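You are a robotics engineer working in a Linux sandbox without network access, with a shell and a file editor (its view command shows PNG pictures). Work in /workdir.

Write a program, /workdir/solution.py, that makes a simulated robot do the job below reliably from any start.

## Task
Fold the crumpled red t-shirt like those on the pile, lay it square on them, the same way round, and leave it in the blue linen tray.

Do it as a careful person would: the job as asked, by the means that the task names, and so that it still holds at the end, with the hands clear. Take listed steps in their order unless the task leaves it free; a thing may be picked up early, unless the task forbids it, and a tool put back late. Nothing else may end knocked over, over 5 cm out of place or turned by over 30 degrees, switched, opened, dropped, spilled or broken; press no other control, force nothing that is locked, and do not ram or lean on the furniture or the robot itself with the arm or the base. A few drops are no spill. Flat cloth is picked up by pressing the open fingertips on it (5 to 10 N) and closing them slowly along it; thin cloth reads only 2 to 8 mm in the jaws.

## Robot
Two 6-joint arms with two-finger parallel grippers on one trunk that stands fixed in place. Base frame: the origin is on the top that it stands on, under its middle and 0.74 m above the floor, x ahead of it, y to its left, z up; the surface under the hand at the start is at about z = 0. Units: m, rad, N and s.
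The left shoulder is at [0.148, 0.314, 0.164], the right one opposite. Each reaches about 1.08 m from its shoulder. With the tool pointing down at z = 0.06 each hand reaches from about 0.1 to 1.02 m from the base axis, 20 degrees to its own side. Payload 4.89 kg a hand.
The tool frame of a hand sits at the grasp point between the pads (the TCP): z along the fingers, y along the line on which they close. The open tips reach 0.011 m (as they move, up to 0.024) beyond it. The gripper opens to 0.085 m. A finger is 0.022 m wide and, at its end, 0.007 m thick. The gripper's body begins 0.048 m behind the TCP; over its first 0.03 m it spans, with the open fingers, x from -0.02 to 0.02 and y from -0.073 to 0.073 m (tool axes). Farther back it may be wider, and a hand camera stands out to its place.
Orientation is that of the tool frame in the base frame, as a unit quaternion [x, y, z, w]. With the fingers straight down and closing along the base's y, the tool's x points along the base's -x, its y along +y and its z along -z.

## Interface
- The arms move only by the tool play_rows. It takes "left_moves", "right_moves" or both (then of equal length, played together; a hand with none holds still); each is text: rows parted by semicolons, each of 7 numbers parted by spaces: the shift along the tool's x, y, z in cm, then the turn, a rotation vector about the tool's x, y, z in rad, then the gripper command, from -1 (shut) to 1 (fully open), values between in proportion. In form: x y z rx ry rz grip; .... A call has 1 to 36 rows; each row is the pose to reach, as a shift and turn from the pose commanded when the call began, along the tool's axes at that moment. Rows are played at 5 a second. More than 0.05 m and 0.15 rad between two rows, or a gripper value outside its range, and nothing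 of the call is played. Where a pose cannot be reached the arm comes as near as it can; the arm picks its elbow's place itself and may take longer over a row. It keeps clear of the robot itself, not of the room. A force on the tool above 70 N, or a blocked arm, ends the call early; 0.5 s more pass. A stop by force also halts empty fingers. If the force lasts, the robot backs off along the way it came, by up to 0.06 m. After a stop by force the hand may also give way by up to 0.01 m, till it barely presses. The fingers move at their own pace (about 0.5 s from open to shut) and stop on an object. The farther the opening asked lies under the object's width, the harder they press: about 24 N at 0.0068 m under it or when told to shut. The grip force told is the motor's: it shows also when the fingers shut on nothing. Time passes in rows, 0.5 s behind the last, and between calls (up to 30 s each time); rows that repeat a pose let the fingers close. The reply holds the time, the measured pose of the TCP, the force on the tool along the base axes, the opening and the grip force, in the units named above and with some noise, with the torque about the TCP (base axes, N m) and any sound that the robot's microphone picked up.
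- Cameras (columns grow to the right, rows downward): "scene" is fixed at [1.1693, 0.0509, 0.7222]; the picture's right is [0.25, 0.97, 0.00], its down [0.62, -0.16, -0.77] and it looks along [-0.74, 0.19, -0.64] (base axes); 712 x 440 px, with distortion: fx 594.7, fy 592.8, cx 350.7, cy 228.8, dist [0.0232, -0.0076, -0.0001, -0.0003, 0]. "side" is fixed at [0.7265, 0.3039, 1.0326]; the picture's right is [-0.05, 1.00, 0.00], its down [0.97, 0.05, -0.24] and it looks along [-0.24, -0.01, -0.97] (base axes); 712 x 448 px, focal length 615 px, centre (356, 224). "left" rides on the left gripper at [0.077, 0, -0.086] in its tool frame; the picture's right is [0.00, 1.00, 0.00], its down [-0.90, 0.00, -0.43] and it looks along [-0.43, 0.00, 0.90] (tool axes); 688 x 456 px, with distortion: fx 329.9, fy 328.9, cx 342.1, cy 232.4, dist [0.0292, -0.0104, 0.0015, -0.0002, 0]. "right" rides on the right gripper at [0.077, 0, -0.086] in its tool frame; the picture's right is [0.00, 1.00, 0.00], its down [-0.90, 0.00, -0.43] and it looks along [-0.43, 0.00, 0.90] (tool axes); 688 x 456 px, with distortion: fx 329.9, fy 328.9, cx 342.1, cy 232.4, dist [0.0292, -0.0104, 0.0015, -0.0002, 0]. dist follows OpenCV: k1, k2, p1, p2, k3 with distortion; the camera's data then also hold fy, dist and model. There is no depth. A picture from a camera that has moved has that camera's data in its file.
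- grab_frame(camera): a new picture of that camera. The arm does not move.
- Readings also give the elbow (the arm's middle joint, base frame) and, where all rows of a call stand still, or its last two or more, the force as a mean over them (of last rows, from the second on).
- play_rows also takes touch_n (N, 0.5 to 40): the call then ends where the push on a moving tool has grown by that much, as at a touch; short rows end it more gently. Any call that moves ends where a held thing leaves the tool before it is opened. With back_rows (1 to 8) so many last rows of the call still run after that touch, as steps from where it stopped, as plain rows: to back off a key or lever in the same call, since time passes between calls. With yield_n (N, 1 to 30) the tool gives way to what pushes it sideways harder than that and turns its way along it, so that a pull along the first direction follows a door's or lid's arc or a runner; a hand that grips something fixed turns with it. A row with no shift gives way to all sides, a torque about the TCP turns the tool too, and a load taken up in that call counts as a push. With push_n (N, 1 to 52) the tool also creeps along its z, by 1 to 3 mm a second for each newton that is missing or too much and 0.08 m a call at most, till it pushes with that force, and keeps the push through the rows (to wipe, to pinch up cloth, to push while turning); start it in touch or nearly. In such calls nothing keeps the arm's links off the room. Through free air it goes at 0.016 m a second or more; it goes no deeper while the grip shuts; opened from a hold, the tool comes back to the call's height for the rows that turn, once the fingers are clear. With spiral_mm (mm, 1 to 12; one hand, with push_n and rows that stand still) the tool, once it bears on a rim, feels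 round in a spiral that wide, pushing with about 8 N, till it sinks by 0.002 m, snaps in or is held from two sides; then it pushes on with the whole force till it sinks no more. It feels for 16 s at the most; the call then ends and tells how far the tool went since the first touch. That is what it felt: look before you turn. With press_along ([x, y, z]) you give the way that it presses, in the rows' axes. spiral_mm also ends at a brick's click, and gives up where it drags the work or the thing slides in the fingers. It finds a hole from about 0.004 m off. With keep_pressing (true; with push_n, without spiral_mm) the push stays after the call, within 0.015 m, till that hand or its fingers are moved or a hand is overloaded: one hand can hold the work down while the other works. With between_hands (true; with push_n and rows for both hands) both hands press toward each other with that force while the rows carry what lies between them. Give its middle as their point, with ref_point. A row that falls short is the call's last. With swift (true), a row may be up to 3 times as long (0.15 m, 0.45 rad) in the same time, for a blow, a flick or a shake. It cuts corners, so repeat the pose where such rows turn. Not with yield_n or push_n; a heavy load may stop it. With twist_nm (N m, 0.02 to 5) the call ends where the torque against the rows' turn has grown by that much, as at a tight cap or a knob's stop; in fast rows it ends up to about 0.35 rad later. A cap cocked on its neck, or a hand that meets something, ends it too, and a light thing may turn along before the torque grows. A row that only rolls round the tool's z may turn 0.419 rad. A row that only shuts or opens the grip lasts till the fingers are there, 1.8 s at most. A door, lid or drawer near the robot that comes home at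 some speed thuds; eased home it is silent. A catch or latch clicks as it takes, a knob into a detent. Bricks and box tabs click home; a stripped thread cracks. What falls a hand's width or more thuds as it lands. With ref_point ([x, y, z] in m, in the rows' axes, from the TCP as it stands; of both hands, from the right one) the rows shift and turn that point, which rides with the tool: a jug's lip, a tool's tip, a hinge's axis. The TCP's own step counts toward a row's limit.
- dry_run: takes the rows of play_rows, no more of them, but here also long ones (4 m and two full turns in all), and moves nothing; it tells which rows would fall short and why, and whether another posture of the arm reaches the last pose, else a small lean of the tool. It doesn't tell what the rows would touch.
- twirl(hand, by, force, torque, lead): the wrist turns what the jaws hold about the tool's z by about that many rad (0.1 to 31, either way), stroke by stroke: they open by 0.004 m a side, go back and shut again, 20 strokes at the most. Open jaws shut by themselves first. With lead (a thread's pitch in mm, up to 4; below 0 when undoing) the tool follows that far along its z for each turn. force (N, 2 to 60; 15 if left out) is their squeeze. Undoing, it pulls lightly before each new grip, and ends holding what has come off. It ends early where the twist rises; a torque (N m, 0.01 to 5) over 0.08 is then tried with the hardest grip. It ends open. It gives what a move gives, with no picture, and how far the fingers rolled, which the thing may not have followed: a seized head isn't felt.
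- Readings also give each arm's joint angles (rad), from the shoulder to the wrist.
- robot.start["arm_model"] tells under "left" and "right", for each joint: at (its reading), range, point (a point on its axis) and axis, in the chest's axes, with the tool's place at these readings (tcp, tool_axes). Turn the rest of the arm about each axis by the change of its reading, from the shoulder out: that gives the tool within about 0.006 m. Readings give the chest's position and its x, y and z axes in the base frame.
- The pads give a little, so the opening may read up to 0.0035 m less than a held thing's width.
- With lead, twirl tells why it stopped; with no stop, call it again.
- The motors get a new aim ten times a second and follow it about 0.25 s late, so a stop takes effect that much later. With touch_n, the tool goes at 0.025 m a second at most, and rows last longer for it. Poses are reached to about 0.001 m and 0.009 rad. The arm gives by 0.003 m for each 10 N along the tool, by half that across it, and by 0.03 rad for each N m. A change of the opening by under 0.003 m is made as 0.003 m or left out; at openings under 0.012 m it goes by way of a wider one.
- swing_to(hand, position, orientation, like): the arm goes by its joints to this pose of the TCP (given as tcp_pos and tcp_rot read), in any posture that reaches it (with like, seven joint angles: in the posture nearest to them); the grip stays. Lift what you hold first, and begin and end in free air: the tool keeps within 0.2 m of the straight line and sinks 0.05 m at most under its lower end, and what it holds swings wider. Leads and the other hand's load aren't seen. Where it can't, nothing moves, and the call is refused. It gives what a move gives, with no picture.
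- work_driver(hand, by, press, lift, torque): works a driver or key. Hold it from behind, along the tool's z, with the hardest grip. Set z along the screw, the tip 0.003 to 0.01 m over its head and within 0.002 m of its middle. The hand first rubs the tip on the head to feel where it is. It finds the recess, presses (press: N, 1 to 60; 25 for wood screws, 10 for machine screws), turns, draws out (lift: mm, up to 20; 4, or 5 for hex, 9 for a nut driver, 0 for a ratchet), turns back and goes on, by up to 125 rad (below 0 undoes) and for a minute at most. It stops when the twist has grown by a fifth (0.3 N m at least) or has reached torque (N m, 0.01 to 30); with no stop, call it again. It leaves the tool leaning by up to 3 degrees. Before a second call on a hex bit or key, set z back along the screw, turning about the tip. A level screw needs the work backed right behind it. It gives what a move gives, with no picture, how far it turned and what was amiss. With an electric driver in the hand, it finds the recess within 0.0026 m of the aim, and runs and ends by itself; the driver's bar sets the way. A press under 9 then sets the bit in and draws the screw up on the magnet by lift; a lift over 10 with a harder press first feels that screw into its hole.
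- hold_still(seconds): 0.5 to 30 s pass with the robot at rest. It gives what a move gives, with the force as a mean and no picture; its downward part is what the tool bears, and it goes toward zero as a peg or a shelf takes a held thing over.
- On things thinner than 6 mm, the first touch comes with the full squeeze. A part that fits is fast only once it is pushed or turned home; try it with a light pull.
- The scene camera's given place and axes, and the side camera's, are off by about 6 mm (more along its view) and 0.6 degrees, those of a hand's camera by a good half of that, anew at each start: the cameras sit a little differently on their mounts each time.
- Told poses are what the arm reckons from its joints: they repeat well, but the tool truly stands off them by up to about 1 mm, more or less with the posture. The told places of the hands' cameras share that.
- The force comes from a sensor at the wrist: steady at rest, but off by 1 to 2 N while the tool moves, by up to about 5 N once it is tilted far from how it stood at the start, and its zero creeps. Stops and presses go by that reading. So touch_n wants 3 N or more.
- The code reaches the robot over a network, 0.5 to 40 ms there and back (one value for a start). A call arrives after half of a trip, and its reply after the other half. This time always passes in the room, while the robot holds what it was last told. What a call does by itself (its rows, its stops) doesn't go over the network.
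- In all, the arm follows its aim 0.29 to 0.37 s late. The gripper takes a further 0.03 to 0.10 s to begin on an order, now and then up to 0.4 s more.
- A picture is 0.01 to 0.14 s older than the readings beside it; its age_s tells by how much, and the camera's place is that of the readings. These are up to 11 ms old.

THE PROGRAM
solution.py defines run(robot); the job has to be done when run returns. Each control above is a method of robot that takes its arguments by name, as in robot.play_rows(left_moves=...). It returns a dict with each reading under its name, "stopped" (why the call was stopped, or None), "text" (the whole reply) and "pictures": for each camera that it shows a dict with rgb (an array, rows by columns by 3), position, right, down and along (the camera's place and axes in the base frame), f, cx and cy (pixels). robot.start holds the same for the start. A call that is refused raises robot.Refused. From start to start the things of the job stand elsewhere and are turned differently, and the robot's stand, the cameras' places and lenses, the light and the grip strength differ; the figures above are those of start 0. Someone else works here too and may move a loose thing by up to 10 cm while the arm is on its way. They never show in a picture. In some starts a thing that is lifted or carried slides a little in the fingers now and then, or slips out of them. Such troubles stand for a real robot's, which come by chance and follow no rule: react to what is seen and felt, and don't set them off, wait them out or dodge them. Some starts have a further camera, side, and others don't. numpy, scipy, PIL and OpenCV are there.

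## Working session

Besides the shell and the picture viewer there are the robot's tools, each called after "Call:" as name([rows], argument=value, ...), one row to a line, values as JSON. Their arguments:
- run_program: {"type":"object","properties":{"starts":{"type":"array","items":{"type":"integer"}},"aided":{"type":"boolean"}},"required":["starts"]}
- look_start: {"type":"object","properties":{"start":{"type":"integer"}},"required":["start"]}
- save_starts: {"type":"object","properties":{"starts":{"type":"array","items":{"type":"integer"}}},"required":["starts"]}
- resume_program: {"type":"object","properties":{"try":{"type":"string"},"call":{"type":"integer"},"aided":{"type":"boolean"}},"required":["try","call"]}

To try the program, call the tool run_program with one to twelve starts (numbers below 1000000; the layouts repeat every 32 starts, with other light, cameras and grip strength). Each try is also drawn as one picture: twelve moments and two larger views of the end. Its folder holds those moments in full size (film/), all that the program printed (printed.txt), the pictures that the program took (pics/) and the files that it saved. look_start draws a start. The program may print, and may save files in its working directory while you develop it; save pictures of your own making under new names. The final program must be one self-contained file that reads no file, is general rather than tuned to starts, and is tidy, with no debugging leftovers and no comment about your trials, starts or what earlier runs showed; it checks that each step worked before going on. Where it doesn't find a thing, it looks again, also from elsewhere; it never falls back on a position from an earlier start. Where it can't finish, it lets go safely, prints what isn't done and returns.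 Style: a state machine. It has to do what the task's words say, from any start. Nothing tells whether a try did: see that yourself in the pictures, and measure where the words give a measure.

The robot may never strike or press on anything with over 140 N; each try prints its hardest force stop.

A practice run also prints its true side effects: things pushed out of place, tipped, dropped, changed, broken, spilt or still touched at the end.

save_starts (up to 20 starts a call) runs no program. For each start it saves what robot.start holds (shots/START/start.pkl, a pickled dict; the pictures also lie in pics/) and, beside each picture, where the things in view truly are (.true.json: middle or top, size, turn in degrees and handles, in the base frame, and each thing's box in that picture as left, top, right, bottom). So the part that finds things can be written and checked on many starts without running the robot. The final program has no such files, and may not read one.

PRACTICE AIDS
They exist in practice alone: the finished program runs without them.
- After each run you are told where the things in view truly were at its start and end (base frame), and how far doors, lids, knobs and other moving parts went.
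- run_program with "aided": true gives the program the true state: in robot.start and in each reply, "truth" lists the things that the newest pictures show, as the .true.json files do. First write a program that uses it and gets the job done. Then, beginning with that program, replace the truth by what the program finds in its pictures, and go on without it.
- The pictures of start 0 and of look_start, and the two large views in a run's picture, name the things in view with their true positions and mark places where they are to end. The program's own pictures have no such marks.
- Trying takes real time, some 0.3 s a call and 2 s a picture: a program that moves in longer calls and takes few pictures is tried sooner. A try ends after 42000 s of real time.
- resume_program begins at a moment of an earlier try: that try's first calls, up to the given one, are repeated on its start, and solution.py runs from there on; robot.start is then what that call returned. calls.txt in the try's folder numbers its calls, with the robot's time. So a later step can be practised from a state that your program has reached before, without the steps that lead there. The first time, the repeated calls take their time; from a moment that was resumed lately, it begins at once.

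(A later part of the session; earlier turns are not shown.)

```bash
cd /workdir; sed -n 1,480p src/c_job.py
```

```text
# ---------------------------------------------------------------- where and how to lay the shirt

DIAGONAL = 0.7
# The pairs of corners from which the shirt hangs open, with the cost of the creases that each leaves.
HOLD_COSTS = {("hem", "hem"): 0, ("hem", "shoulder"): 0, ("hem", "sleeve"): 10}
PACKET = 0.362
WAIST = SHIRT_LENGTH - PACKET
# How far a pinch draws an edge in, and how much cloth it and the crease take up together.
PINCH, GATHER = 0.021, 0.036
# The opening of the fingers on all four layers of the half folded shirt.
FOUR_LAYERS = 0.0055
HOVER = 0.1
# The real seconds that the job may take, and the robot's seconds for folding the shirt once and for the last steps.
TIME_ALLOWED, ROUND, ENDING = 41000, 340, 110
# How often the shirt is folded at most, and how many troubles are put up with.
ROUNDS, PATIENCE = 6, 20
FAST, CARRY, SLOW = 0.55, 0.33, 0.15
HANG_PLACE = np.array([0.48, 0.0])
CAMERA = np.array([0.077, 0, -0.086 - FINGERTIP])
PLACES = Frame(*(lambda x, y, angle: (np.c_[x.ravel(), y.ravel()], angle.ravel()))(
    *np.meshgrid(np.arange(0.1, 0.85, 0.02), np.arange(-0.45, 0.55, 0.02), np.arange(-24, 24) * PI / 24)))

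# The path on which one side is folded in while the shirt is drawn flat.
FOLD_BACK = [(CARRY, 0.5, 0.62), (CARRY, 0.46, 0.42), (0.38, 0.24, 0.2), (0.25, 0.043, 0.115), (SLOW, 0.13, 0.075),
             (SLOW, 0.19, 0.012)]
# The hands' zigzag over the pile: speed, distance back from the last place, distance toward the collar, and height.
ZIGZAG = [(CARRY, 0.056, 0.008, 0.505), (0.2, 0.314, 0.008, 0.293), (0.2, 0.149, 0.004, 0.177),
          (0.2, 0.033, 0, 0.067), (0.1, 0, 0, 0.018)]
# How much farther out than on the table the hands end: the one at the shoulder, and the one at the waist.
LAST_OUTSETS = (0.034, 0.019)
# A hand scoops up all layers of a crease: how far in it grips, how much it is tilted, and how far it sweeps.
BITE, TILT, SWEEP = 0.036, 0.45, 0.027

# How a held shirt comes to lie: the hands' speed and places at each stage, the way that they draw it,
# the points that it then covers, and how far the opened fingers stroke on to unroll what they had gathered.
Layout = namedtuple("Layout", "stages way cover stroke", defaults=[0.0])
# A layout put somewhere, a name for the hold, and the places where the hands pinch.
Option = namedtuple("Option", "cost layout frame hold points", defaults=[None, None])
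# The half folded shirt: the places to take it by, the middle of its length, how far out its free side lies,
# and how far its collar lies toward the crease.
Packet = namedtuple("Packet", "grasps middle breadth collar")


def ramp(value, easy, limit):
    """A cost that begins at an easy value, grows steeply near a limit and has no bound a little beyond it."""
    square = np.maximum((value - easy) / (limit - easy), 0) ** 2
    return np.where(square > 1.5, np.inf, square + 2 * square * square * square)


def reach_effort(hand, point, height=0.0):
    """A rough cost of having a hand at a place."""
    own, other = (length(point - BASES[h][:2]) for h in (hand, OTHER[hand]))
    return (ramp(np.hypot(own, max(height - 0.16, 0)), 0.85, 1.04) + ramp(own, 0.34, 0.24)
            + ramp(other, 0.33, 0.2) + ramp(length(point), 0.3, 0.14) + 5 * ramp(point[..., 0], 0.2, -0.15))


def effort(left, right, heights=(0.0, 0.0)):
    """A rough cost of having both hands at places."""
    crossed = np.abs(wrap(bearing(left - right) - bearing((left + right) / 2 + [0.3, 0]) - PI / 2))
    return sum(map(reach_effort, HANDS, (left, right), heights)) + ramp(crossed, 0.7, 2.2)


def either_way(*pairs):
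    """The cost of taking both hands through pairs of places, whichever hand takes which."""
    return np.minimum(sum(effort(a, b) for a, b in pairs), sum(effort(b, a) for a, b in pairs))


def draw_path(depth):
    """The path that draws a shirt flat which hangs so deep: speed, distance short of the end, and height."""
    return [(CARRY, depth + 0.05, depth + 0.04), (CARRY, 0.86 * depth, 0.8 * depth), (0.38, 0.42 * depth, 0.35 * depth),
            (0.3, 0.06, 0.035), (SLOW, 0, 0.012)]


def drawn_flat(ends, way, path, cover):
    """The layout of a shirt that hangs by two points and is drawn over the table on a path toward their ends."""
    return Layout([(speed, lifted({hand: end - back * unit(way) for hand, end in ends.items()}, height))
                   for speed, back, height in path], way, cover)


def turned_over(starts, ends, rise, height):
    """The stages that take two held points over to their ends in low arcs."""
    return [(SLOW if angle > 3 else 0.28,
             {hand: np.array([*(start + (ends[hand] - start) * (1 - math.cos(angle)) / 2),
                              height + rise * length(ends[hand] - start) * math.sin(angle)])
              for hand, start in starts.items()}) for angle in np.linspace(0, PI, 7)[1:]]


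def rough_layouts(span):
    """The layouts of a shirt that is held by any two points."""
    depth = np.interp(span, [0.5, 0.72], [0.62, 0.47])
    cover = cover_points(np.array([[0, span / 2], [0, -span / 2], [-depth, -0.17], [-depth, 0.17]]))
    return [drawn_flat({"left": np.array([0, y]), "right": np.array([0, -y])}, 0.0, draw_path(depth), cover)
            for y in (span / 2, -span / 2)]


def hold_of(corners):
    """The kinds of two corners, if the shirt hangs open from them."""
    kinds, sides = zip(*sorted(corners))
    return kinds if kinds in HOLD_COSTS and (sides[0] == sides[1]) == (kinds[0] != kinds[1]) else None


def flat_layout(corners):
    """The layout of a shirt that is held by its hem or by one side."""
    ends = dict(zip(HANDS, map(grasp_place, corners)))
    way = bearing(ends["left"] - ends["right"]) + PI / 2
    way += PI * ((COVER.mean(0) - ends["left"]) @ unit(way) > 0)
    cover = COVER[(COVER - ends["left"]) @ unit(way) < 0.04]
    return drawn_flat(ends, way, draw_path(((ends["left"] - OUTLINE) @ unit(way)).max() - 0.015), cover)


def creased_layout(corners):
    """The layout of a shirt that is held by one side, which is folded in as it comes down."""
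    side = corners[0][1]
    ends = dict(zip(HANDS, map(grasp_place, corners)))
    cover = cover_points(folded_outline(side, 0))
    return drawn_flat(ends, side * PI / 2, FOLD_BACK, cover)._replace(stroke=-0.03)


def spanned(layout, span):
    """The layout with the hands a given distance apart."""
    stages = [(speed, spaced((ends["left"] + ends["right"])[:2] / 2, bearing(ends["left"] - ends["right"]), span,
                             ends["left"][2])) for speed, ends in layout.stages]
    return layout._replace(stages=stages)


def folded_places(places, side):
    """Where places on one side go when it is folded in."""
    return np.c_[places[:, 0], side * np.minimum(2 * SIDE_FOLD + GATHER - side * places[:, 1], SIDE_FOLD - 0.038)]


def hem_places(side):
    """Where the hem is pinched once one side is folded in."""
    return np.array([[INSET, side * (SIDE_FOLD - INSET)], [INSET, -side * 0.2]])


def raised_places(places):
    """Where places on the hem go when it is brought up over the waist, and a little farther if they fall short."""
    along = 2 * WAIST - GATHER - places[:, 0]
    return np.c_[along + np.clip(0.54 - along, 0, 0.02) + [0, 0.01], places[:, 1] + 0.004 * np.sign(places[0, 1])]


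def usual_packet(side):
    """The half folded shirt as it should be, held on its folded side at the shoulder and at the waist."""
    grasps = np.array([[0.56, side * (SIDE_FOLD - BITE)], [WAIST + 0.042, side * (SIDE_FOLD - BITE)]])
    return Packet(grasps, WAIST + PACKET / 2, HALF_OUTLINE[0, 1], 0.0)


def pile_layout(hands, side, packet):
    """The layout, in the pile's frame, of the half folded shirt that is held at two places on its crease."""
    along = packet.middle - packet.grasps[:, 0] + [-0.005, 0.002]
    across = side * packet.grasps[:, 1] + LAST_OUTSETS - np.clip(packet.collar, -0.02, 0.02) / 3
    lack = np.clip(HALF_OUTLINE[0, 1] - packet.breadth, -0.03, 0.015) / 2
    stages = [(speed, {hand: np.array([x - up, side * (y - back - lack * min(height / 0.3, 1)), PILE_TOP + height])
                       for hand, x, y in zip(hands, along, across)}) for speed, back, up, height in ZIGZAG]
    return Layout(stages, side * PI / 2, PILE_OUTLINE)


def stage_effort(points, frames):
    return effort(*(frames.world(points[hand]) for hand in HANDS), [points[hand][2] for hand in HANDS])


def placements(layout, room, goal):
    """Options of frames in which the shirt could be laid out, the best first."""
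    def kept(frames, cost):
        return Frame(frames.origin[cost < np.inf], frames.angle[cost < np.inf]), cost[cost < np.inf]

    way, across = unit(layout.way), unit(layout.way + PI / 2)
    farthest, *_, last = sorted((points for _, points in layout.stages), key=lambda points: points["left"][:2] @ way)
    frames = PLACES.moved(-layout.cover.mean(0))
    frames, cost = kept(frames, stage_effort(last, frames))
    for end in last.values():
        cost += ramp(room.free(frames.world(end)), 0.06, 0.02)
        cost += ramp(room.off_tray(frames.world(end[:2] - 0.1 * way)), 0.06, 0.02)
    frames, cost = kept(frames, cost + stage_effort(farthest, frames))
    spread = (layout.cover - farthest["left"][:2]) @ across
    curtain = frames.world(farthest["left"][:2] + np.linspace(spread.min(), spread.max(), 9)[:, None, None] * across)
    cost += 3 * ramp(off_robot(curtain).min(0), 0.16, 0.06) + ramp(room.off_counter(curtain).min(0), 0.15, 0.05)
    frames, cost = kept(frames, cost)
    points = frames.world(layout.cover[:, None])
    off = (room.on_table(points) < 0).mean(0)
    cost += 3 * ramp(off, 0, 0.3) + 25 * off
    cost += 3 * ramp(room.off_tray(points).min(0), 0.04, -0.03) + 3 * ramp(off_robot(points).min(0), 0.05, 0.01)
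    frames, cost = kept(frames, cost)
    cost += goal(frames)
    return [Option(cost[k], layout, Frame(frames.origin[k], frames.angle[k]))
            for k in np.argsort(cost)[:36:3] if cost[k] < np.inf]


def trail_lines(hand, room):
    """Frames along whose x a hand could trail the shirt, whose far end comes to lie a little past their origin."""
    start, end = PLACES.world([-0.08, 0]), PLACES.world([0.7, 0])
    cost = reach_effort(hand, start, 0.82) + ramp(-end[:, 0], -0.35, -0.15)
    cost += 2 * ramp(room.on_table(start), 0.12, -0.03)
    cost += 3 * ramp(room.on_table(end), 0.06, -0.12) + 4 * ramp(room.off_tray(PLACES.world([0.47, 0])), 0.2, 0.04)
    for x in (0.02, 0.3):
        cost += effort(**{hand: end, OTHER[hand]: PLACES.world([x, 0])}) ** 2 / 2
    for x in (-0.02, 0.14, 0.3):
        cost += 2 * ramp(room.free(PLACES.world([x, 0])), 0.15, 0.04)
    for x in (0.4, 0.55, 0.7):
        cost += ramp(off_robot(PLACES.world([x, 0])), 0.22, 0.1)
    return [Frame(PLACES.origin[k], PLACES.angle[k]) for k in np.argsort(cost)[:30:2] if cost[k] < np.inf]


def pair_step(speed, left, right, grip=SHUT, tilt=None, rests=False, pause=0.0):
    """A step of both hands, which head along the line between them; a tilt points their fingers off it that way."""
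    yaw = wrap(bearing(np.subtract(left, right)), PI / 2)
    leans = ANY_LEAN if tilt is None else BOTH_TIPS_DOWN + [0, np.dot(tilt, unit(yaw + PI / 2))]
    return Step(speed, {hand: Aim(point, yaw, grip, leans, rests) for hand, point in zip(HANDS, (left, right))}, pause)


def lifted(points, height):
    return {hand: np.array([*point[:2], height]) for hand, point in points.items()}


def shifted(points, across, rise=0.0):
    return {hand: point + [*across, rise] for hand, point in points.items()}


def descent(points, grip=AJAR, tilt=(0, 0)):
    """Steps that bring the open fingers of both hands down on two places."""
    return [pair_step(speed, **shifted(points, (0, 0), rise), grip=grip, tilt=tilt, rests=True)
            for speed, rise in [(FAST, HOVER), (0.25, 0.025), (0.08, 0)]]


def square_on(steps):
    return [step._replace(aims={hand: aim._replace(square=True) for hand, aim in step.aims.items()}) for step in steps]


def spaced(middle, angle, span, height):
    return lifted({"left": middle + unit(angle) * span / 2, "right": middle - unit(angle) * span / 2}, height)


def carry_steps(points, middle, target, clearance):
    """Steps that lift two held points above the middle of the cloth and swing them round to above a target."""
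    (start, line), (end, final) = (((p["left"] + p["right"])[:2] / 2, (p["left"] - p["right"])[:2])
                                   for p in (points, target))
    first, last = wrap(bearing(line), PI / 2), wrap(bearing(final), PI / 2)
    route = [(start + 0.4 * (middle - start), first, 0.3)]
    route += [(middle + share * (end - middle), first + share * (last - first), 1) for share in np.linspace(0, 1, 4)]
    steps = []
    for centre, angle, rise in route:
        ends = spaced(centre, angle, length(line) + rise * (length(final) - length(line)), 0)
        for hand in HANDS:
            ends[hand][2] = (1 - rise) * points[hand][2] + rise * (target[hand][2] + clearance)
        steps.append(pair_step(CARRY, **ends))
    return steps


def placed_stages(layout, frame):
    return [(speed, {hand: np.array([*frame.world(p), p[2]]) for hand, p in ends.items()})
            for speed, ends in layout.stages]


def lay_legs(option):
    """Legs that let the held shirt down and let go of it."""
    stages, stroke = placed_stages(option.layout, option.frame), option.layout.stroke
    onward = stroke * unit(option.frame.angle + option.layout.way)
    release = [(SLOW, 0, 0, NARROW, 0.4), (SLOW, 0.15, 0.005, NARROW, 0), (0.1, 1, 0.005, NARROW, 0)]
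    release = (release if stroke else [(SLOW, 0, 0, AJAR, 0.35)]) + [(CARRY, 1, 0.11, AJAR, 0)]
    return [[pair_step(speed, **ends) for speed, ends in stages],
            [pair_step(speed, **shifted(stages[-1][1], share * onward, rise), grip=grip, pause=pause)
             for speed, share, rise, grip, pause in release]]


def hanging_legs(points, middle, option, slack=0.0):
    """Legs that hang the shirt from two held points above where it is to be let down, do so, and let go of it.

    The hands get no farther apart on the way there than they are at first.
    """
    ends = placed_stages(option.layout, option.frame)[0][1]
    line = ends["left"] - ends["right"]
    span = min(length(line) - slack, length(points["left"] - points["right"]) + 0.01)
    target = spaced((ends["left"] + ends["right"])[:2] / 2, bearing(line), span, ends["left"][2])
    carry = carry_steps(points, middle, target, 0.03) + [pair_step(0.07, **target)] * (not slack)
    return [carry, *lay_legs(option)]


def drape_legs(points, inward, layout, pile, last_tilt):
    """Legs that scoop up a crease at two points, peel it off the table, carry it to the pile, drape it and let go."""
    stages = placed_stages(layout, pile)
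    back, peeled = -unit(pile.angle + layout.way), shifted(points, 0.1 * inward, 0.17)
    peel = [pair_step(SLOW, **shifted(points, 0.005 * inward, 0.04), tilt=TILT * inward),
            pair_step(0.25, **peeled, tilt=TILT * inward)]
    carry = carry_steps(peeled, (peeled["left"] + peeled["right"])[:2] / 2 + 0.1 * inward, stages[0][1], 0.04)
    tilt = last_tilt * back
    down = [pair_step(speed, **ends, tilt=tilt if k > 2 else None) for k, (speed, ends) in enumerate(stages)]
    let_go = [pair_step(speed, **shifted(stages[-1][1], -away * back, rise), grip=NARROW, tilt=lean, pause=pause)
              for speed, away, rise, lean, pause in [(SLOW, 0, 0.004, tilt, 0.4), (0.08, 0.03, 0.025, tilt, 0),
                                                     (CARRY, 0.02, 0.11, None, 0)]]
    scoop = descent(shifted(points, -SWEEP * inward, -0.001), WIDE, TILT * inward)
    return [square_on(scoop), square_on(peel),
            carry + [down[0]._replace(speed=0.12, pause=0.6)], down[1:], let_go]


def push_ways(tray, target, gap):
    """Ways to set the open fingertips beside the tray and push it toward a frame, with a slight slant and turn at most.

    On its left the hand leans over the tray, as the counter overhangs there. Also returns the frame that results.
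    """
    shift = tray.local(target.origin)
    axis = np.abs(shift).argmax()
    way, end = np.eye(2)[axis] * np.sign(shift), abs(shift[axis])
    shift = np.where(way, shift, shift.clip(-end / 4, end / 4))
    turn = np.clip(target.angle - tray.angle, -end / 3, end / 3)
    lean, slant, aside = (0.42, 0.24, 0.02) if way[1] < 0 else (-0.12, -0.1, 0)

    def pushed(share):
        return Frame(tray.world(share * shift), tray.angle + share * turn)

    def at(flip, speed, ahead, height, pause=0.0):
        frame = pushed(max(ahead, 0) / end)
        side = Frame(frame.world([aside, 0] - shift / end * (TRAY_HALF[axis] + 0.0115)), frame.angle + bearing(way))
        aim = Aim([*side.world([min(ahead, 0) + slant * height, 0]), height], side.angle + flip, WIDE,
                  np.array([[-lean * math.cos(flip), 0]]), True)
        return Step(speed, {"left": aim}, pause)

    legs = [[(FAST, -0.008, 0.19), (0.25, -gap, 0.05)], [(0.1, -gap, 0.002)],
            [(0.1, end, 0.002, 0.25), (0.1, end - 0.02, 0.006), (0.3, end - 0.03, 0.19)]]
    return [[[at(flip, *step) for step in leg] for leg in legs] for flip in (0, PI)], pushed(1)


def camera_aim(place, target, yaw):
    """The aim that puts a hand's camera at a place, with a target in the part of its picture that is clear."""
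    offset = Frame(place[:2], yaw).local(target)
    lean = math.atan2(length(offset), place[2]) * unit(bearing(offset)) + [-0.22, 0]
    point = place - attitude(np.array([[0, 0, 0, yaw, *lean]])).apply(CAMERA)[0]
    return Aim(point, yaw, OPEN, lean[None])


def reach_steps(hand, place, yaw, height):
    """Steps that bring one hand's open fingers down on a place, while the other hand goes to rest."""
    steps = [Step(speed, {hand: Aim([*place, height + rise], yaw, AJAR, BOTH_TIPS_DOWN, True)})
             for speed, rise in [(FAST, 0.15), (0.25, 0.027), (0.08, 0)]]
    steps[0].aims[OTHER[hand]] = rest_aim(OTHER[hand])
    return steps


def swing_steps(hand, points, yaw, pause=0.0):
    """Steps that take one holding hand through points, while the other hand goes to rest."""
    steps = [Step(CARRY, {hand: Aim(point, yaw, SHUT)}) for point in points]
    return [Step(CARRY, {**steps[0].aims, OTHER[hand]: rest_aim(OTHER[hand])}, pause), *steps[1:]]


def rest_aim(hand):
    return Aim(BASES[hand] + [0.34, 0, 0.26], 0.0, OPEN)


# ---------------------------------------------------------------- the job

class Job:
    """The state machine: each state does one step and returns the next state."""

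    def __init__(self, robot):
        self.robot, self.began = robot, time.monotonic()
        fixed = [p["position"] for name, p in robot.start["pictures"].items() if name not in HANDS]
        self.room = Room(fixed)
        self.arms = Arms(robot, self.room)
        self.home = self.pile = None
        self.cramped = False
        self.cloth = self.shirt = self.laid = self.side = self.hem = self.packet = self.carriers = None
        self.holder = self.line = self.span = self.option = self.finals = None
        self.expected = HANG_PLACE
        self.corners, self.holds, self.tried = {}, [], []
        self.trailings = self.scoops = self.drapes = self.misses = 0
        self.restart = self.survey
        self.undone = {"folded": "the shirt is not folded on the pile"}

    def late(self, seconds):
        """Whether so many more of the robot's seconds, at the pace so far, would overrun the time allowed."""
        clock = self.arms.reply["clock"] - self.robot.start["clock"]
        return (time.monotonic() - self.began) * (1 + seconds / max(clock, 60)) > TIME_ALLOWED

    # ------------------------------------------------------------ looking

    def look(self, targets, height, keep=(), aside=(0, 0)):
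        """Views from above some targets, one for each hand named; the other hand rests or keeps still."""
        for pull, drop, turn in itertools.product((0, 0.08, 0.16, 0.26), (0, 0.07), (PI / 2, 2.3, 0.5)):
            aims = {hand: rest_aim(hand) for hand in HANDS if hand not in keep}
            for hand, target in targets.items():
                outward = target - BASES[hand][:2]
                place = target + aside - unit(bearing(outward)) * pull * np.sign(length(outward) - 0.4)
                aims[hand] = camera_aim(np.array([*place, height - drop]), target, turn * np.sign(BASES[hand][1]))
            try:
                self.arms.go(Step(FAST, aims), period=2 * PI)
            except NoWay:
                continue
            return [View(self.robot.grab_frame(camera=hand)["pictures"][hand], hand, self.arms) for hand in targets]
        raise NoWay("there is no place to look from")

    def look_around(self, centre, height=0.68, spread=0.17):
        centre = np.clip(centre, [0.3, -0.25], [0.7, 0.3])
        return self.look({"left": centre + [0, spread], "right": centre - [0, spread]}, height)

    def see_cloth(self, height=0.68, spread=0.17):
        """Looks where the shirt is expected, and again from above what shows of it if that is not all."""
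        views = self.look_around(self.expected, height, spread)
        if tray_strays(views, self.room):
            self.follow_tray()
        for centre in ([0.35, 0.2], [0.6, -0.15], None):
            try:
                self.cloth = Cloth(views, self.room)
                if self.cloth.hidden < 0.0005 or centre is None:
                    break
                centre = (self.cloth.centre + centre) / 2
            except Unseen:
                if centre is None:
                    raise
            views += self.look_around(centre)
        self.expected = self.cloth.centre
        return self.cloth

    def see_far_end(self):
        """Finds the place to take the trailing shirt by, from more places along it if need be."""
        hand, line, views = OTHER[self.holder], self.line, []
        for along in (0.2, 0.4, 0.0):
            with suppress(Unseen, NoWay):
                views += self.look({hand: line.world([along, 0])}, 0.6, keep=[self.holder])
                cloth = Cloth(views, self.room)
                tip = cloth.rim[(cloth.rim @ line.x).argmin()]
                if sample(cloth.clear, tip - 0.02 * line.x) > 0.5:
                    return cloth.grasp_near(tip, line.angle + PI, 0.01)
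        raise Unseen("the shirt's far end is not in sight")

    def see_tray(self):
        """Finds the tray from above its right side, where the pile does not hide its rim."""
        for height in (0.62, 0.7, 0.55):
            views = self.look({"left": self.room.tray.origin}, height, aside=(0, -0.09))
            tray, seen = find_tray(views, self.room.tray)
            self.room.tray = headed(tray, self.room.tray)
            if seen > 0.95:
                break
        return views

    def follow_tray(self):
        """Finds the tray again; if someone else has moved it, it belongs where they put it."""
        before = self.room.tray
        views = self.see_tray()
        tray = self.room.tray
        if length(tray.origin - before.origin) > 0.025:
            turn = tray.angle - before.angle
            self.home, self.pile = (Frame(tray.world(before.local(frame.origin)), frame.angle + turn)
                                    for frame in (self.home, self.pile))
        return views

    # ------------------------------------------------------------ handling

    def first(self, choices, legs, **settings):
        """The first of some choices whose legs the arms can serve, with these planned."""
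        for choice in choices:
            try:
                return choice, self.arms.plan(*legs(choice), **settings)[1]
            except NoWay:
                continue
        raise NoWay("the arms cannot make the move")

    def choose(self, options, legs, **settings):
        """The cheapest option whose legs the arms can serve, with these planned."""
        return self.first(sorted(options, key=lambda option: option.cost)[:16], legs, **settings)

    def easiest(self, ways, **settings):
        """The one of some ways to make a move, each given as legs of steps, that strains the arms least, planned."""
        def cost(legs):
            try:
                return self.arms.plan(*legs, **settings)[0]
            except NoWay:
                return np.inf

        return self.arms.plan(*min(ways, key=cost), **settings)[1]

    def stretch(self, limit):
        """Moves the hands apart until the cloth between them is taut; returns their distance."""
        left, right = map(self.arms.point, HANDS)
        angle = bearing(left - right)

        def legs(aside):
            return [[pair_step(0.05, **spaced((left + right)[:2] / 2 + aside * unit(angle), angle, limit, left[2]))]]

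        self.arms.follow(self.first((0, 0.025, -0.025, 0.05, -0.05), legs)[1][0], touch_n=4)
```

```bash
cd /workdir; sed -n 480,974p src/c_job.py
```

```text
        self.arms.follow(self.first((0, 0.025, -0.025, 0.05, -0.05), legs)[1][0], touch_n=4)
        return length(self.arms.point("left") - self.arms.point("right"))

    def lay(self, option, legs):
        """Follows legs that end with letting go of the shirt, and notes how it should lie."""
        arms = self.arms
        for leg in legs[:-1]:
            arms.follow(leg)
        self.shirt, self.expected = option.frame, option.frame.world(option.layout.cover.mean(0))
        self.laid = np.array([arms.point(hand)[:2] for hand in HANDS])
        self.holds.append(option.hold)
        arms.holding.clear()
        arms.follow(legs[-1])

    def turn_over(self, options):
        """Pinches two places of the lying shirt and turns them over by the cheapest option, which it returns."""
        option, legs = self.choose(options, lambda option: [descent(option.points), *lay_legs(option)],
                                   twists=(0, -0.6, 0.6, PI / 2))
        self.arms.follow(legs[0])
        self.arms.pinch(HANDS, unit(option.frame.angle + option.layout.way))
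        self.lay(option, legs[1:])
        return option

    def fold_options(self, shirt, places, targets, arc, cover, hold, cost=0.0):
        """Options for turning two places of the lying shirt over to their targets, with either hand at each."""
        options, way = [], bearing((targets - places).mean(0))
        for hands in (HANDS, HANDS[::-1]):
            starts, ends = dict(zip(hands, places + PINCH * unit(way))), dict(zip(hands, targets))
            total = cost + sum(effort(**{hand: shirt.world(p[hand]) for hand in HANDS}) for p in (starts, ends))
            points = lifted(dict(zip(hands, shirt.world(places))), 0.002)
            if min(self.room.free(shirt.world(places))) > 0.003:
                layout = Layout(turned_over(starts, ends, *arc), way, cover, 0.045)
                options.append(Option(total, layout, shirt, hold, points))
        return options

    def move_tray(self, target, tolerance=0.022):
        """Pushes the tray with the left hand's fingertips to a place; past the arm's foot, by way of its home."""
        ends = self.home.local([self.room.tray.origin, target])
        if ends[:, 0].min() < -0.2 and length(ends).min() > 0.03 and length(ends[0] - ends[1]) > 0.2:
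            self.move_tray(self.home.origin, 0.03)
        gaps = itertools.cycle((0.01, 0.017, 0.005))
        gap = next(gaps)
        for _ in range(5):
            views = self.see_tray()
            tray = self.room.tray
            if np.abs(tray.local(target)).max() < tolerance:
                return views
            ways, pushed = push_ways(tray, Frame(target, self.home.angle), gap)
            approach, sink, push = self.easiest(ways, period=2 * PI, room=self.room.for_pushing())
            self.arms.follow(approach)
            if self.arms.follow(sink, touch_n=6) and self.arms.lowest("left") > 0.006:
                gap = next(gaps)
                self.arms.go(Step(SLOW, {"left": self.arms.here("left", self.arms.backward("left", 0.12))}),
                             room=self.room.for_pushing())
                continue
            self.arms.follow(push)
            self.room.tray = pushed
        raise Trouble("the tray does not go where it is pushed")

    # ------------------------------------------------------------ what makes a place good for the next step

    def diagonal_goal(self, frames):
        """A doubled shirt should have each end of its fold, and the corner opposite, where the hands can take them."""
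        sides = [(frames.world([0, y * self.span / 2]), frames.world([-0.42, y * 0.12])) for y in (-1, 1)]
        return sum(np.minimum(3 * ramp(self.room.free(far), 0.05, -0.05) + 2 * either_way((end, far)), 8)
                   for end, far in sides)

    def open_goal(self, frames, face_up):
        """A shirt that is only spread should lie where the hands can take it again and lay it on its face."""
        cost = np.full(len(frames.angle), 25.0)
        for corners, options in self.finals.items():
            if options:
                places = [frames.world(grasp_place((kind, -side if face_up else side))) for kind, side in corners]
                grasp = 2 * effort(*places) + sum(ramp(self.room.free(place), 0.05, 0.015) for place in places)
                cost = np.minimum(cost, grasp + options[0].cost + HOLD_COSTS[hold_of(corners)])
        return cost + 8

    def flat_goal(self, frames, corners):
        """A shirt on its face should lie where a side can be folded in; a held shoulder lets its sleeve fall over."""
        costs = []
        for side in [side for side in (1, -1) if ("shoulder", side) not in corners]:
            places = np.array([grasp_place((kind, side)) for kind in ("hem", "sleeve")])
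            starts, ends = (frames.world(p[:, None]) for p in (places, folded_places(places, side)))
            cost = either_way(starts, ends) + 2 * ramp(self.room.free(starts), 0.06, 0.012).sum(0)
            open_to = cost < np.inf
            cost[open_to] += self.fold_goal(Frame(frames.origin[open_to], frames.angle[open_to]), side)
            costs.append(cost)
        again = sum((length(frames.world(PRINT) - old.world(PRINT)) < 0.1)
                    & (np.abs(wrap(frames.angle - old.angle)) < 0.3) for old in self.tried)
        return np.min(costs, 0) + 0.7 * again ** 2

    def fold_goal(self, frames, side):
        """A shirt with one side folded in should lie where its hem can be brought up and its crease be taken."""
        hem = hem_places(side)
        hem, ends = (frames.world(places[:, None]) for places in (hem, raised_places(hem)))
        top = frames.world(np.array([[SHIRT_LENGTH, 0.07], [SHIRT_LENGTH, -0.07], [SHOULDER, side * SIDE_FOLD],
                                     [SHOULDER, -side * SIDE_FOLD]])[:, None])
        cost = either_way(hem, ends) + 2 * ramp(self.room.free(hem), 0.08, 0.015).sum(0)
        return cost + 2 * ramp(self.room.free(top), 0.06, 0.0).sum(0) + self.docks(frames, side)[1].min(0)

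    def docks(self, shirts, side):
        """Places for the tray, with the hands that take half folded shirts there, and their costs for each shirt."""
        rim = shirts.world(rim_points(folded_outline(side, WAIST), 0.12)[:, None])
        grasps, wrists = (shirts.world(usual_packet(side).grasps[:, None] + [0, side * out]) for out in (0.03, 0.1))
        ways, costs = [], []
        for hands, shift in itertools.product((HANDS, HANDS[::-1]), np.arange(0, 0.4, 0.03)):
            dock = self.home.moved([0, -shift])
            cost = sum(8 * reach_effort(hand, dock.world(points[hand]), points[hand][2])
                       for _, points in pile_layout(hands, side, usual_packet(side)).stages for hand in HANDS)
            cost += 2 * shift + 0.5 * (shift > 0)
            if cost < np.inf or not ways:
                ways.append((dock, hands))
                costs.append(cost + effort(**dict(zip(hands, grasps)))
                             + 3 * ramp(outside_box(dock.local(rim), TRAY_HALF).min(0), 0.07, 0.01)
                             + 3 * ramp(outside_box(dock.local(wrists), TRAY_HALF).min(0), 0.06, 0.01))
        return ways, np.array(costs)

    def plan_drape(self, hands, pile, room):
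        points = lifted(dict(zip(hands, self.shirt.world(self.packet.grasps))), 0.0)
        legs = partial(drape_legs, points, -self.side * self.shirt.y, pile_layout(hands, self.side, self.packet), pile)
        return self.first((0.45, 0.2, 0), legs, twists=(0, -0.25, 0.25, -0.45, 0.45), room=room)[1]

    def last_holds(self):
        """Options for laying the shirt on its face, by the corners that the left and the right hand hold."""
        holds = [corners for corners in itertools.permutations(CORNERS, 2) if hold_of(corners)]
        if self.cramped:
            return {corners: placements(creased_layout(corners), self.room, partial(self.fold_goal, side=corners[0][1]))
                    for corners in holds if hold_of(corners) == ("hem", "shoulder")}
        return {corners: placements(flat_layout(corners), self.room, partial(self.flat_goal, corners=corners))
                for corners in holds}

    def berth(self):
        """Where the tray waits while the shirt is spread: at home, or beside the left arm's foot if room is short."""
        table = self.room.table
        x, y = table.local(BASES["left"]) + [0.06, 0.275]
        return table.world([x, max(y, table.local(self.home.origin)[1])]) if self.cramped else self.home.origin

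    def tray_away(self):
        return np.abs(self.room.tray.local(self.berth())).max() > 0.07

    # ------------------------------------------------------------ states

    def survey(self):
        """Finds the table, the tray and the pile."""
        views = self.look_around(np.array([0.45, 0.05]), 0.72, 0.24)
        try:
            self.room.tray = find_tray(views)[0]
        except Unseen:
            views += self.look_around(np.array([0.3, 0.3])) + self.look_around(np.array([0.6, -0.2]))
            self.room.tray = find_tray(views)[0]
        above = self.see_tray()
        self.pile = find_pile(above, self.room.tray)
        self.room.tray = self.home = headed(self.room.tray, self.pile)
        self.room.table, self.room.table_half = find_table(views + above, self.home)
        self.cramped = all(options[0].cost > 60 for options in self.last_holds().values() if options)
        self.restart = self.make_room
        self.cloth = Cloth(views + above, self.room)
        self.expected = self.cloth.centre
        return self.pull_out if self.cloth.area < 0.12 and not self.cramped else self.make_room

    def assess(self):
        """Looks how the shirt lies and chooses what to do with it."""
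        try:
            cloth = self.see_cloth()
        except Unseen:
            return self.take_back
        laid, self.laid, self.trailings = self.laid, None, 0
        drawn = laid is not None and self.holds[-1] in HOLD_COSTS
        angles = [self.shirt.angle] if drawn else np.arange(12) * PI / 6
        outlines = [OUTLINE] + [fallen(OUTLINE, side) for side in (1, -1) if drawn]
        shirt, likeness = cloth.match(outlines, angles) if cloth.area > 0.2 else (None, 0)
        if likeness > (0.7 if drawn else 0.8):
            self.shirt, misfit = cloth.align(shirt, BODY_RIM)
            self.corners = cloth.corners(self.shirt)
            if not (self.cramped or cloth.face_up or np.any(misfit > np.where(BODY_RIM[:, 0] > 0.5, 0.025, 0.085))):
                return self.fold_side
        else:
            self.corners = {} if laid is None else cloth.as_laid(laid, 0.86 if drawn or self.cramped else 0.72)
        return self.spread if len(self.corners) > 1 else self.pull_out

    def pull_out(self):
        """Pinches a tip of the heap and lifts it."""
        if self.cloth.area < 0.12:
            self.see_cloth(0.5, 0.13)
        tips = [(self.cloth.grasp_near(tip, way, 0.01), way) for tip, way in self.cloth.tips()]
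        hems = [(place, bearing(place - self.cloth.centre)) for (kind, _), place in self.corners.items()
                if kind == "hem" and place is not None]
        choices = [(hem, "left") for hem in hems] + list(itertools.product(tips[self.misses % 3:] + tips, HANDS))
        choices = [(tip, hand) for tip, hand in choices if self.room.free(tip[0]) > 0.01]

        def legs(choice):
            (place, way), hand = choice
            above = [*(place + self.cloth.centre) / 2, 0.3]
            return reach_steps(hand, place, way, 0.003), swing_steps(hand, [above], way)

        (_, self.holder), (approach, rise) = self.first(choices, legs, twists=(0, -0.5, 0.5, -1, 1))
        self.arms.follow(approach)
        self.arms.pinch([self.holder])
        self.arms.follow(rise)
        return self.put_down if self.tray_away() else self.trail

    def trail(self):
        """Hangs the shirt from one hand and trails it on the table, so that its lowest corner ends farthest off."""
        hand = self.holder
        self.trailings += 1

        def legs(line):
            points = [[*line.world([x, 0]), z] for x, z in [(-0.08, 0.82), (0.3, 0.52), (0.6, 0.3), (0.7, 0.27)]]
            return [swing_steps(hand, points, bearing(line.world([0.3, 0]) - BASES[hand][:2]), 0.6)]

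        self.line, (leg,) = self.first(trail_lines(hand, self.room), legs, twists=(0, -0.8, 0.8, PI / 2), loose=[hand])
        self.arms.follow(leg)
        return self.take_far_end

    def take_far_end(self):
        """Takes the trailing end with the free hand and stretches the shirt between the hands."""
        arms, hand = self.arms, OTHER[self.holder]
        held = {self.holder: arms.point(self.holder), hand: np.array([*self.see_far_end(), 0.003])}
        span = min(length(held["left"] - held["right"]) + 0.05, 0.74)
        hopeful = span > 0.6 or self.trailings > 2
        down = [Step(step.speed, {hand: step.aims[hand]}) for step in descent(held)]
        hang = carry_steps(held, HANG_PLACE, spaced(HANG_PLACE, PI / 2, span if hopeful else 0.3, 0.62), 0)
        approach, hang = arms.plan(down, hang, twists=(0, -0.8, 0.8, PI / 2), loose=[self.holder])[1]
        arms.follow(approach)
        arms.pinch([hand])
        arms.follow(hang)
        if hopeful:
            self.span = self.stretch(0.82) - 0.025
            if self.span > DIAGONAL or self.trailings > 2:
                return self.lay_open
        return self.let_hang(hand)

    def let_hang(self, hand):
        """Leaves the shirt that both hands hold to one of them."""
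        arms = self.arms
        line = arms.point("left") - arms.point("right")
        if length(line) > 0.33:
            arms.go(pair_step(CARRY, **spaced(HANG_PLACE, bearing(line), 0.3, 0.7)))
        arms.release([OTHER[hand]])
        self.holder = hand
        return self.trail

    def lay_open(self):
        """Lays the shirt down from the two corners by which it is stretched."""
        options = [option._replace(hold="diagonal") for layout in rough_layouts(self.span)
                   for option in placements(layout, self.room, self.diagonal_goal)]
        points = {hand: self.arms.point(hand) for hand in HANDS}
        self.lay(*self.choose(options, partial(hanging_legs, points, HANG_PLACE)))
        return self.assess

    def spread(self):
        """Hangs the shirt from two corners, if it can so that it comes to lie on its face."""
        places = {name: p for name, p in self.corners.items() if p is not None and self.room.free(p) > 0.008}
        self.finals = self.last_holds()
        options = []
        for names, mirror in itertools.product(itertools.permutations(places, 2), (1, -1)):
            hold, face_up = hold_of(names), self.cloth.face_up == (mirror > 0)
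            cost = effort(*(places[name] for name in names)) + HOLD_COSTS.get(hold, np.inf)
            cost += 2 * max(self.holds[-3:].count(hold) - 1, 0)
            if cost < np.inf:
                corners = tuple((kind, side * mirror) for kind, side in names)
                found = [] if face_up else self.finals.get(corners, [])
                if not found and not self.cramped:
                    found = placements(flat_layout(corners), self.room, partial(self.open_goal, face_up=face_up))
                points = lifted(dict(zip(HANDS, (places[name] for name in names))), 0.003)
                options += [option._replace(cost=cost + option.cost + 0.3 * rank, hold=hold, points=points)
                            for rank, option in enumerate(found)]
        middle = np.clip(self.cloth.centre, HANG_PLACE - [0.06, 0.2], HANG_PLACE + 0.1)
        try:
            self.option, legs = self.choose(
                options, lambda option: [descent(option.points), *hanging_legs(option.points, middle, option, 0.04)],
                twists=(0, -0.7, 0.7, PI / 2))
        except NoWay:
            return self.pull_out
        self.arms.follow(legs[0])
        self.arms.pinch(HANDS)
        self.arms.follow(legs[1])
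        return self.draw_flat

    def draw_flat(self):
        """Stretches the hanging shirt and draws it over the table until it lies flat."""
        ends = self.option.layout.stages[0][1]
        span = length(ends["left"] - ends["right"])
        taut = min(self.stretch(span + 0.04) - 0.015, span + 0.01)
        if taut < span - 0.11:
            return self.let_hang("left")
        options = [self.option._replace(layout=spanned(self.option.layout, width)) for width in (taut, taut - 0.025)]
        self.lay(*self.first(options, lay_legs))
        self.tried.append(self.shirt)
        self.side = int(np.sign(self.option.layout.way))
        return self.fold_hem if self.cramped else self.assess

    def fold_side(self):
        """Folds one side in over the back, by its hem corner and its sleeve."""
        options = []
        for side in (1, -1):
            places = [self.corners.get((kind, side)) for kind in ("hem", "sleeve")]
            if all(place is not None for place in places) and side * self.shirt.local(places[1])[1] > 0.29:
                shirt = self.cloth.straightened(self.shirt, side)
                places = shirt.local(places)
                cost = min(self.fold_goal(Frame([shirt.origin], np.array([shirt.angle])), side)[0], 99)
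                options += self.fold_options(shirt, places, folded_places(places, side), (0.27, 0.012),
                                             folded_outline(side, 0), side, cost)
        try:
            self.side = self.turn_over(options).hold
        except NoWay:
            return self.spread
        return self.fold_hem

    def fold_hem(self):
        """Checks the folded side, and brings the hem up to the shoulders."""
        cloth, side = self.see_cloth(), self.side
        outline = folded_outline(side, 0)
        shirt, likeness = cloth.match([outline, fallen(outline, -side)], [self.shirt.angle])
        self.shirt = shirt = cloth.squared(shirt, side, (0.06, 0.18, 0.3, 0.42, 0.54))
        self.corners = {name: place for name, place in cloth.corners(shirt).items() if name[1] != side}
        if likeness < 0.85 or cloth.shows_front(shirt) or abs(cloth.collar(shirt)) > 0.028:
            return self.spread
        places = hem_places(side)
        places[1, 1] = -side * min(cloth.edge(shirt, (0.07, 0), (0, -side)) - 0.025, 0.2)
        places[:, 0] = [0.12 - cloth.edge(shirt, (0.12, y), (-1, 0)) + INSET for y in places[:, 1]]
        try:
            self.turn_over(self.fold_options(shirt, places, raised_places(places), (0.3, 0.018),
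                                             folded_outline(side, WAIST), "waist"))
        except NoWay:
            return self.spread
        self.hem, self.scoops = max(self.laid, key=lambda place: side * shirt.local(place)[1]), 0
        return self.measure

    def measure(self):
        """Checks the half folded shirt and finds the places to take it by."""
        self.restart = self.make_room
        cloth, side = self.see_cloth(0.55, 0.13), self.side
        outline = folded_outline(side, WAIST)
        shirt, likeness = cloth.match([outline, fallen(outline, -side)], [self.shirt.angle])
        if likeness < 0.8:
            raise Trouble("the hem is not folded up neatly")
        angle = np.clip(self.shirt.angle, shirt.angle - 0.07, shirt.angle + 0.07)
        shirt = Frame(shirt.world(PRINT), angle).moved(-PRINT)
        self.shirt = shirt = cloth.squared(shirt, side, (0.35, 0.41, 0.47, 0.53, 0.59), 0.02)
        waists = [0.45 - cloth.edge(shirt, (0.45, side * y), (-1, 0)) for y in (0.1, -0.1)]
        shoulder = np.clip(shirt.local(self.hem)[0] + 0.024, 0.56, 0.575) - 0.014 * self.scoops
        bite = BITE + 0.004 * self.scoops
        grasps = [(x, side * (min(cloth.edge(shirt, (x, 0), (0, side)), SIDE_FOLD + 0.004) - bite))
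                  for x in (shoulder, waists[0] + 0.042)]
        breadth, collar = cloth.edge(shirt, (waists[1] + 0.045, 0), (0, -side)), side * cloth.collar(shirt)
        self.packet = Packet(np.array(grasps), (SHIRT_LENGTH + np.mean(waists)) / 2, breadth,
                             collar if abs(collar) < 0.04 else 0.0)
        return self.fetch_tray

    def fetch_tray(self):
        """Brings the tray to a place where both hands can drape the shirt on its pile."""
        self.follow_tray()
        ways, costs = self.docks(self.shirt, self.side)
        room = copy.copy(self.room)
        for k in np.argsort(costs[:, 0])[:min(np.isfinite(costs).sum(), 10)]:
            room.tray, self.carriers = ways[k]
            with suppress(NoWay):
                self.plan_drape(self.carriers, room.tray, room)
                self.pile = find_pile(self.move_tray(room.tray.origin), self.room.tray)
                self.plan_drape(self.carriers, self.pile, self.room)
                return self.drape
        self.tried += [self.shirt] * 2
        raise NoWay("the arms cannot take the shirt to the pile")

    def drape(self):
        """Lifts the shirt by its folded side and lets it down on the pile in a zigzag that tucks the other under."""
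        arms = self.arms
        approach, peel, *legs = self.plan_drape(self.carriers, self.pile, self.room)
        self.scoops += 1
        if self.scoops < 3:
            self.restart = self.measure
        arms.follow(approach)
        arms.pinch(HANDS, -self.side * self.shirt.y, 4)
        arms.follow(peel)
        if self.scoops < 3 and (min(map(arms.gap, HANDS)) < FOUR_LAYERS or self.left_behind()):
            arms.follow(Leg(raised(peel.poses[::-1], [0.006]), peel.seconds[-1] - peel.seconds[::-1]))
            arms.release()
            return self.measure
        self.restart = self.make_room
        self.lay(Option(0, Layout([], 0, PILE_OUTLINE), self.pile, "crease"), legs)
        self.drapes += 1
        self.restart = self.check
        return self.check

    def left_behind(self):
        """Whether cloth still lies where the shoulder was before the folded side was peeled off the table."""
        hand = self.carriers[0]
        plan = Plan([View(self.robot.grab_frame(camera=hand)["pictures"][hand], hand, self.arms)], 0.006)
        spot = self.shirt.world(inner_points(box([0.04, 0.02]), 0.005) + [0.56, self.side * 0.11])
        return sample(plan.red, spot).mean() > 0.5 * sample(plan.seen, spot).mean()

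    def check(self):
        """Looks whether the shirt lies square on the pile; if not, and while there is time, it is folded anew."""
        flaws = packet_flaws(self.follow_tray(), self.pile)
        worst = max(flaws, key=flaws.get)
        if flaws[worst] < 0.9 + 0.1 * self.drapes:
            del self.undone["folded"]
        elif self.drapes == ROUNDS or self.late(ROUND):
            self.undone["folded"] = f"the shirt lies on the pile, but {worst}"
        else:
            print(f"check: {worst}")
            self.restart = self.make_room
            return self.take_back
        return self.finish

    def take_back(self):
        """Feels for the shirt on the pile, pinches it and lifts it off."""
        arms = self.arms
        spots = np.roll([(-0.1, -0.08), (0.0, 0.0), (0.1, 0.08), (0.1, -0.08), (-0.1, 0.08)], -self.misses, 0)

        def legs(choice):
            place, hand = choice
            down = reach_steps(hand, place, self.pile.angle, PILE_TOP + 0.05)
            sink = Step(0.1, {hand: down[-1].aims[hand]._replace(point=[*place, PILE_TOP + 0.003])})
            return down, [sink], swing_steps(hand, [[*place, 0.3]], self.pile.angle)

        (_, hand), (approach, sink, rise) = self.first(itertools.product(self.pile.world(spots), HANDS), legs,
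                                                       room=self.room.for_pushing())
        arms.follow(approach)
        arms.follow(sink, touch_n=4)
        arms.pinch([hand])
        arms.follow(rise)
        return self.put_down

    def put_down(self):
        """Lets the shirt down in a heap where the table has the most room."""
        arms = self.arms
        hand = max(arms.holding, key=lambda holder: arms.point(holder)[2])
        if len(arms.holding) > 1:
            arms.release([OTHER[hand]])
        places = np.unique(PLACES.origin, axis=0)
        cost = reach_effort(hand, places, 0.6) + length(places - HANG_PLACE)
        cost -= 20 * np.minimum(self.room.free(places), 0.25)

        def legs(choice):
            place, height = choice
            above = arms.point(hand)[:2] + 0.2 * (place - arms.point(hand)[:2])
            return [swing_steps(hand, [[*above, height], [*place, height], [*place, 0.14]], arms.pose[hand][YAW])]

        choices = itertools.product(places[np.argsort(cost)[:40:8]], (0.72, 0.55, 0.4))
        (self.expected, _), (leg,) = self.first(choices, legs, twists=(0, -0.8, 0.8, PI / 2), loose=[hand])
        arms.follow(leg)
        arms.release([hand])
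        return self.restart

    def make_room(self):
        """Pushes the tray out of the way of the spreading."""
        if self.tray_away():
            self.follow_tray()
            self.move_tray(self.berth(), 0.07)
        return self.assess

    def finish(self):
        """Puts the tray back and takes the hands away."""
        self.restart = self.finish
        if self.home is not None and length(self.room.tray.origin - self.home.origin) > 0.022:
            self.undone["tray"] = "the tray is not back in its place"
            self.move_tray(self.home.origin)
        self.undone.pop("tray", None)
        self.arms.go(Step(FAST, {hand: rest_aim(hand) for hand in HANDS}), period=2 * PI)

    def recover(self):
        """Goes on with the shirt if one hand still holds it aloft; otherwise lets go and begins again with a look."""
        arms = self.arms
        self.laid = None
        aloft = [hand for hand in arms.holding if arms.point(hand)[2] > 0.15]
        if not aloft or self.misses > PATIENCE:
            arms.release()
            return self.restart
        if len(aloft) > 1 or self.trailings > 3 or self.tray_away():
            return self.put_down
        self.holder = aloft[0]
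        arms.release([OTHER[self.holder]])
        return self.trail

    def step(self, state):
        """Runs a state and returns the next one, or nothing once the job has ended."""
        beginnings = self.survey, self.make_room, self.assess, self.spread, self.take_back
        if state in beginnings and (self.late(ENDING) or self.misses >= PATIENCE):
            return self.finish
        try:
            return state()
        except Exception as trouble:
            print(f"{state.__name__}: {trouble}")
            self.misses += 1
            return self.recover if self.misses < PATIENCE + 5 else None


def run(robot):
    job = Job(robot)
    state = job.survey
    while state:
        state = job.step(state)
    print("not done: " + "; ".join(job.undone.values()) if job.undone else "the shirt lies folded on the pile")
```

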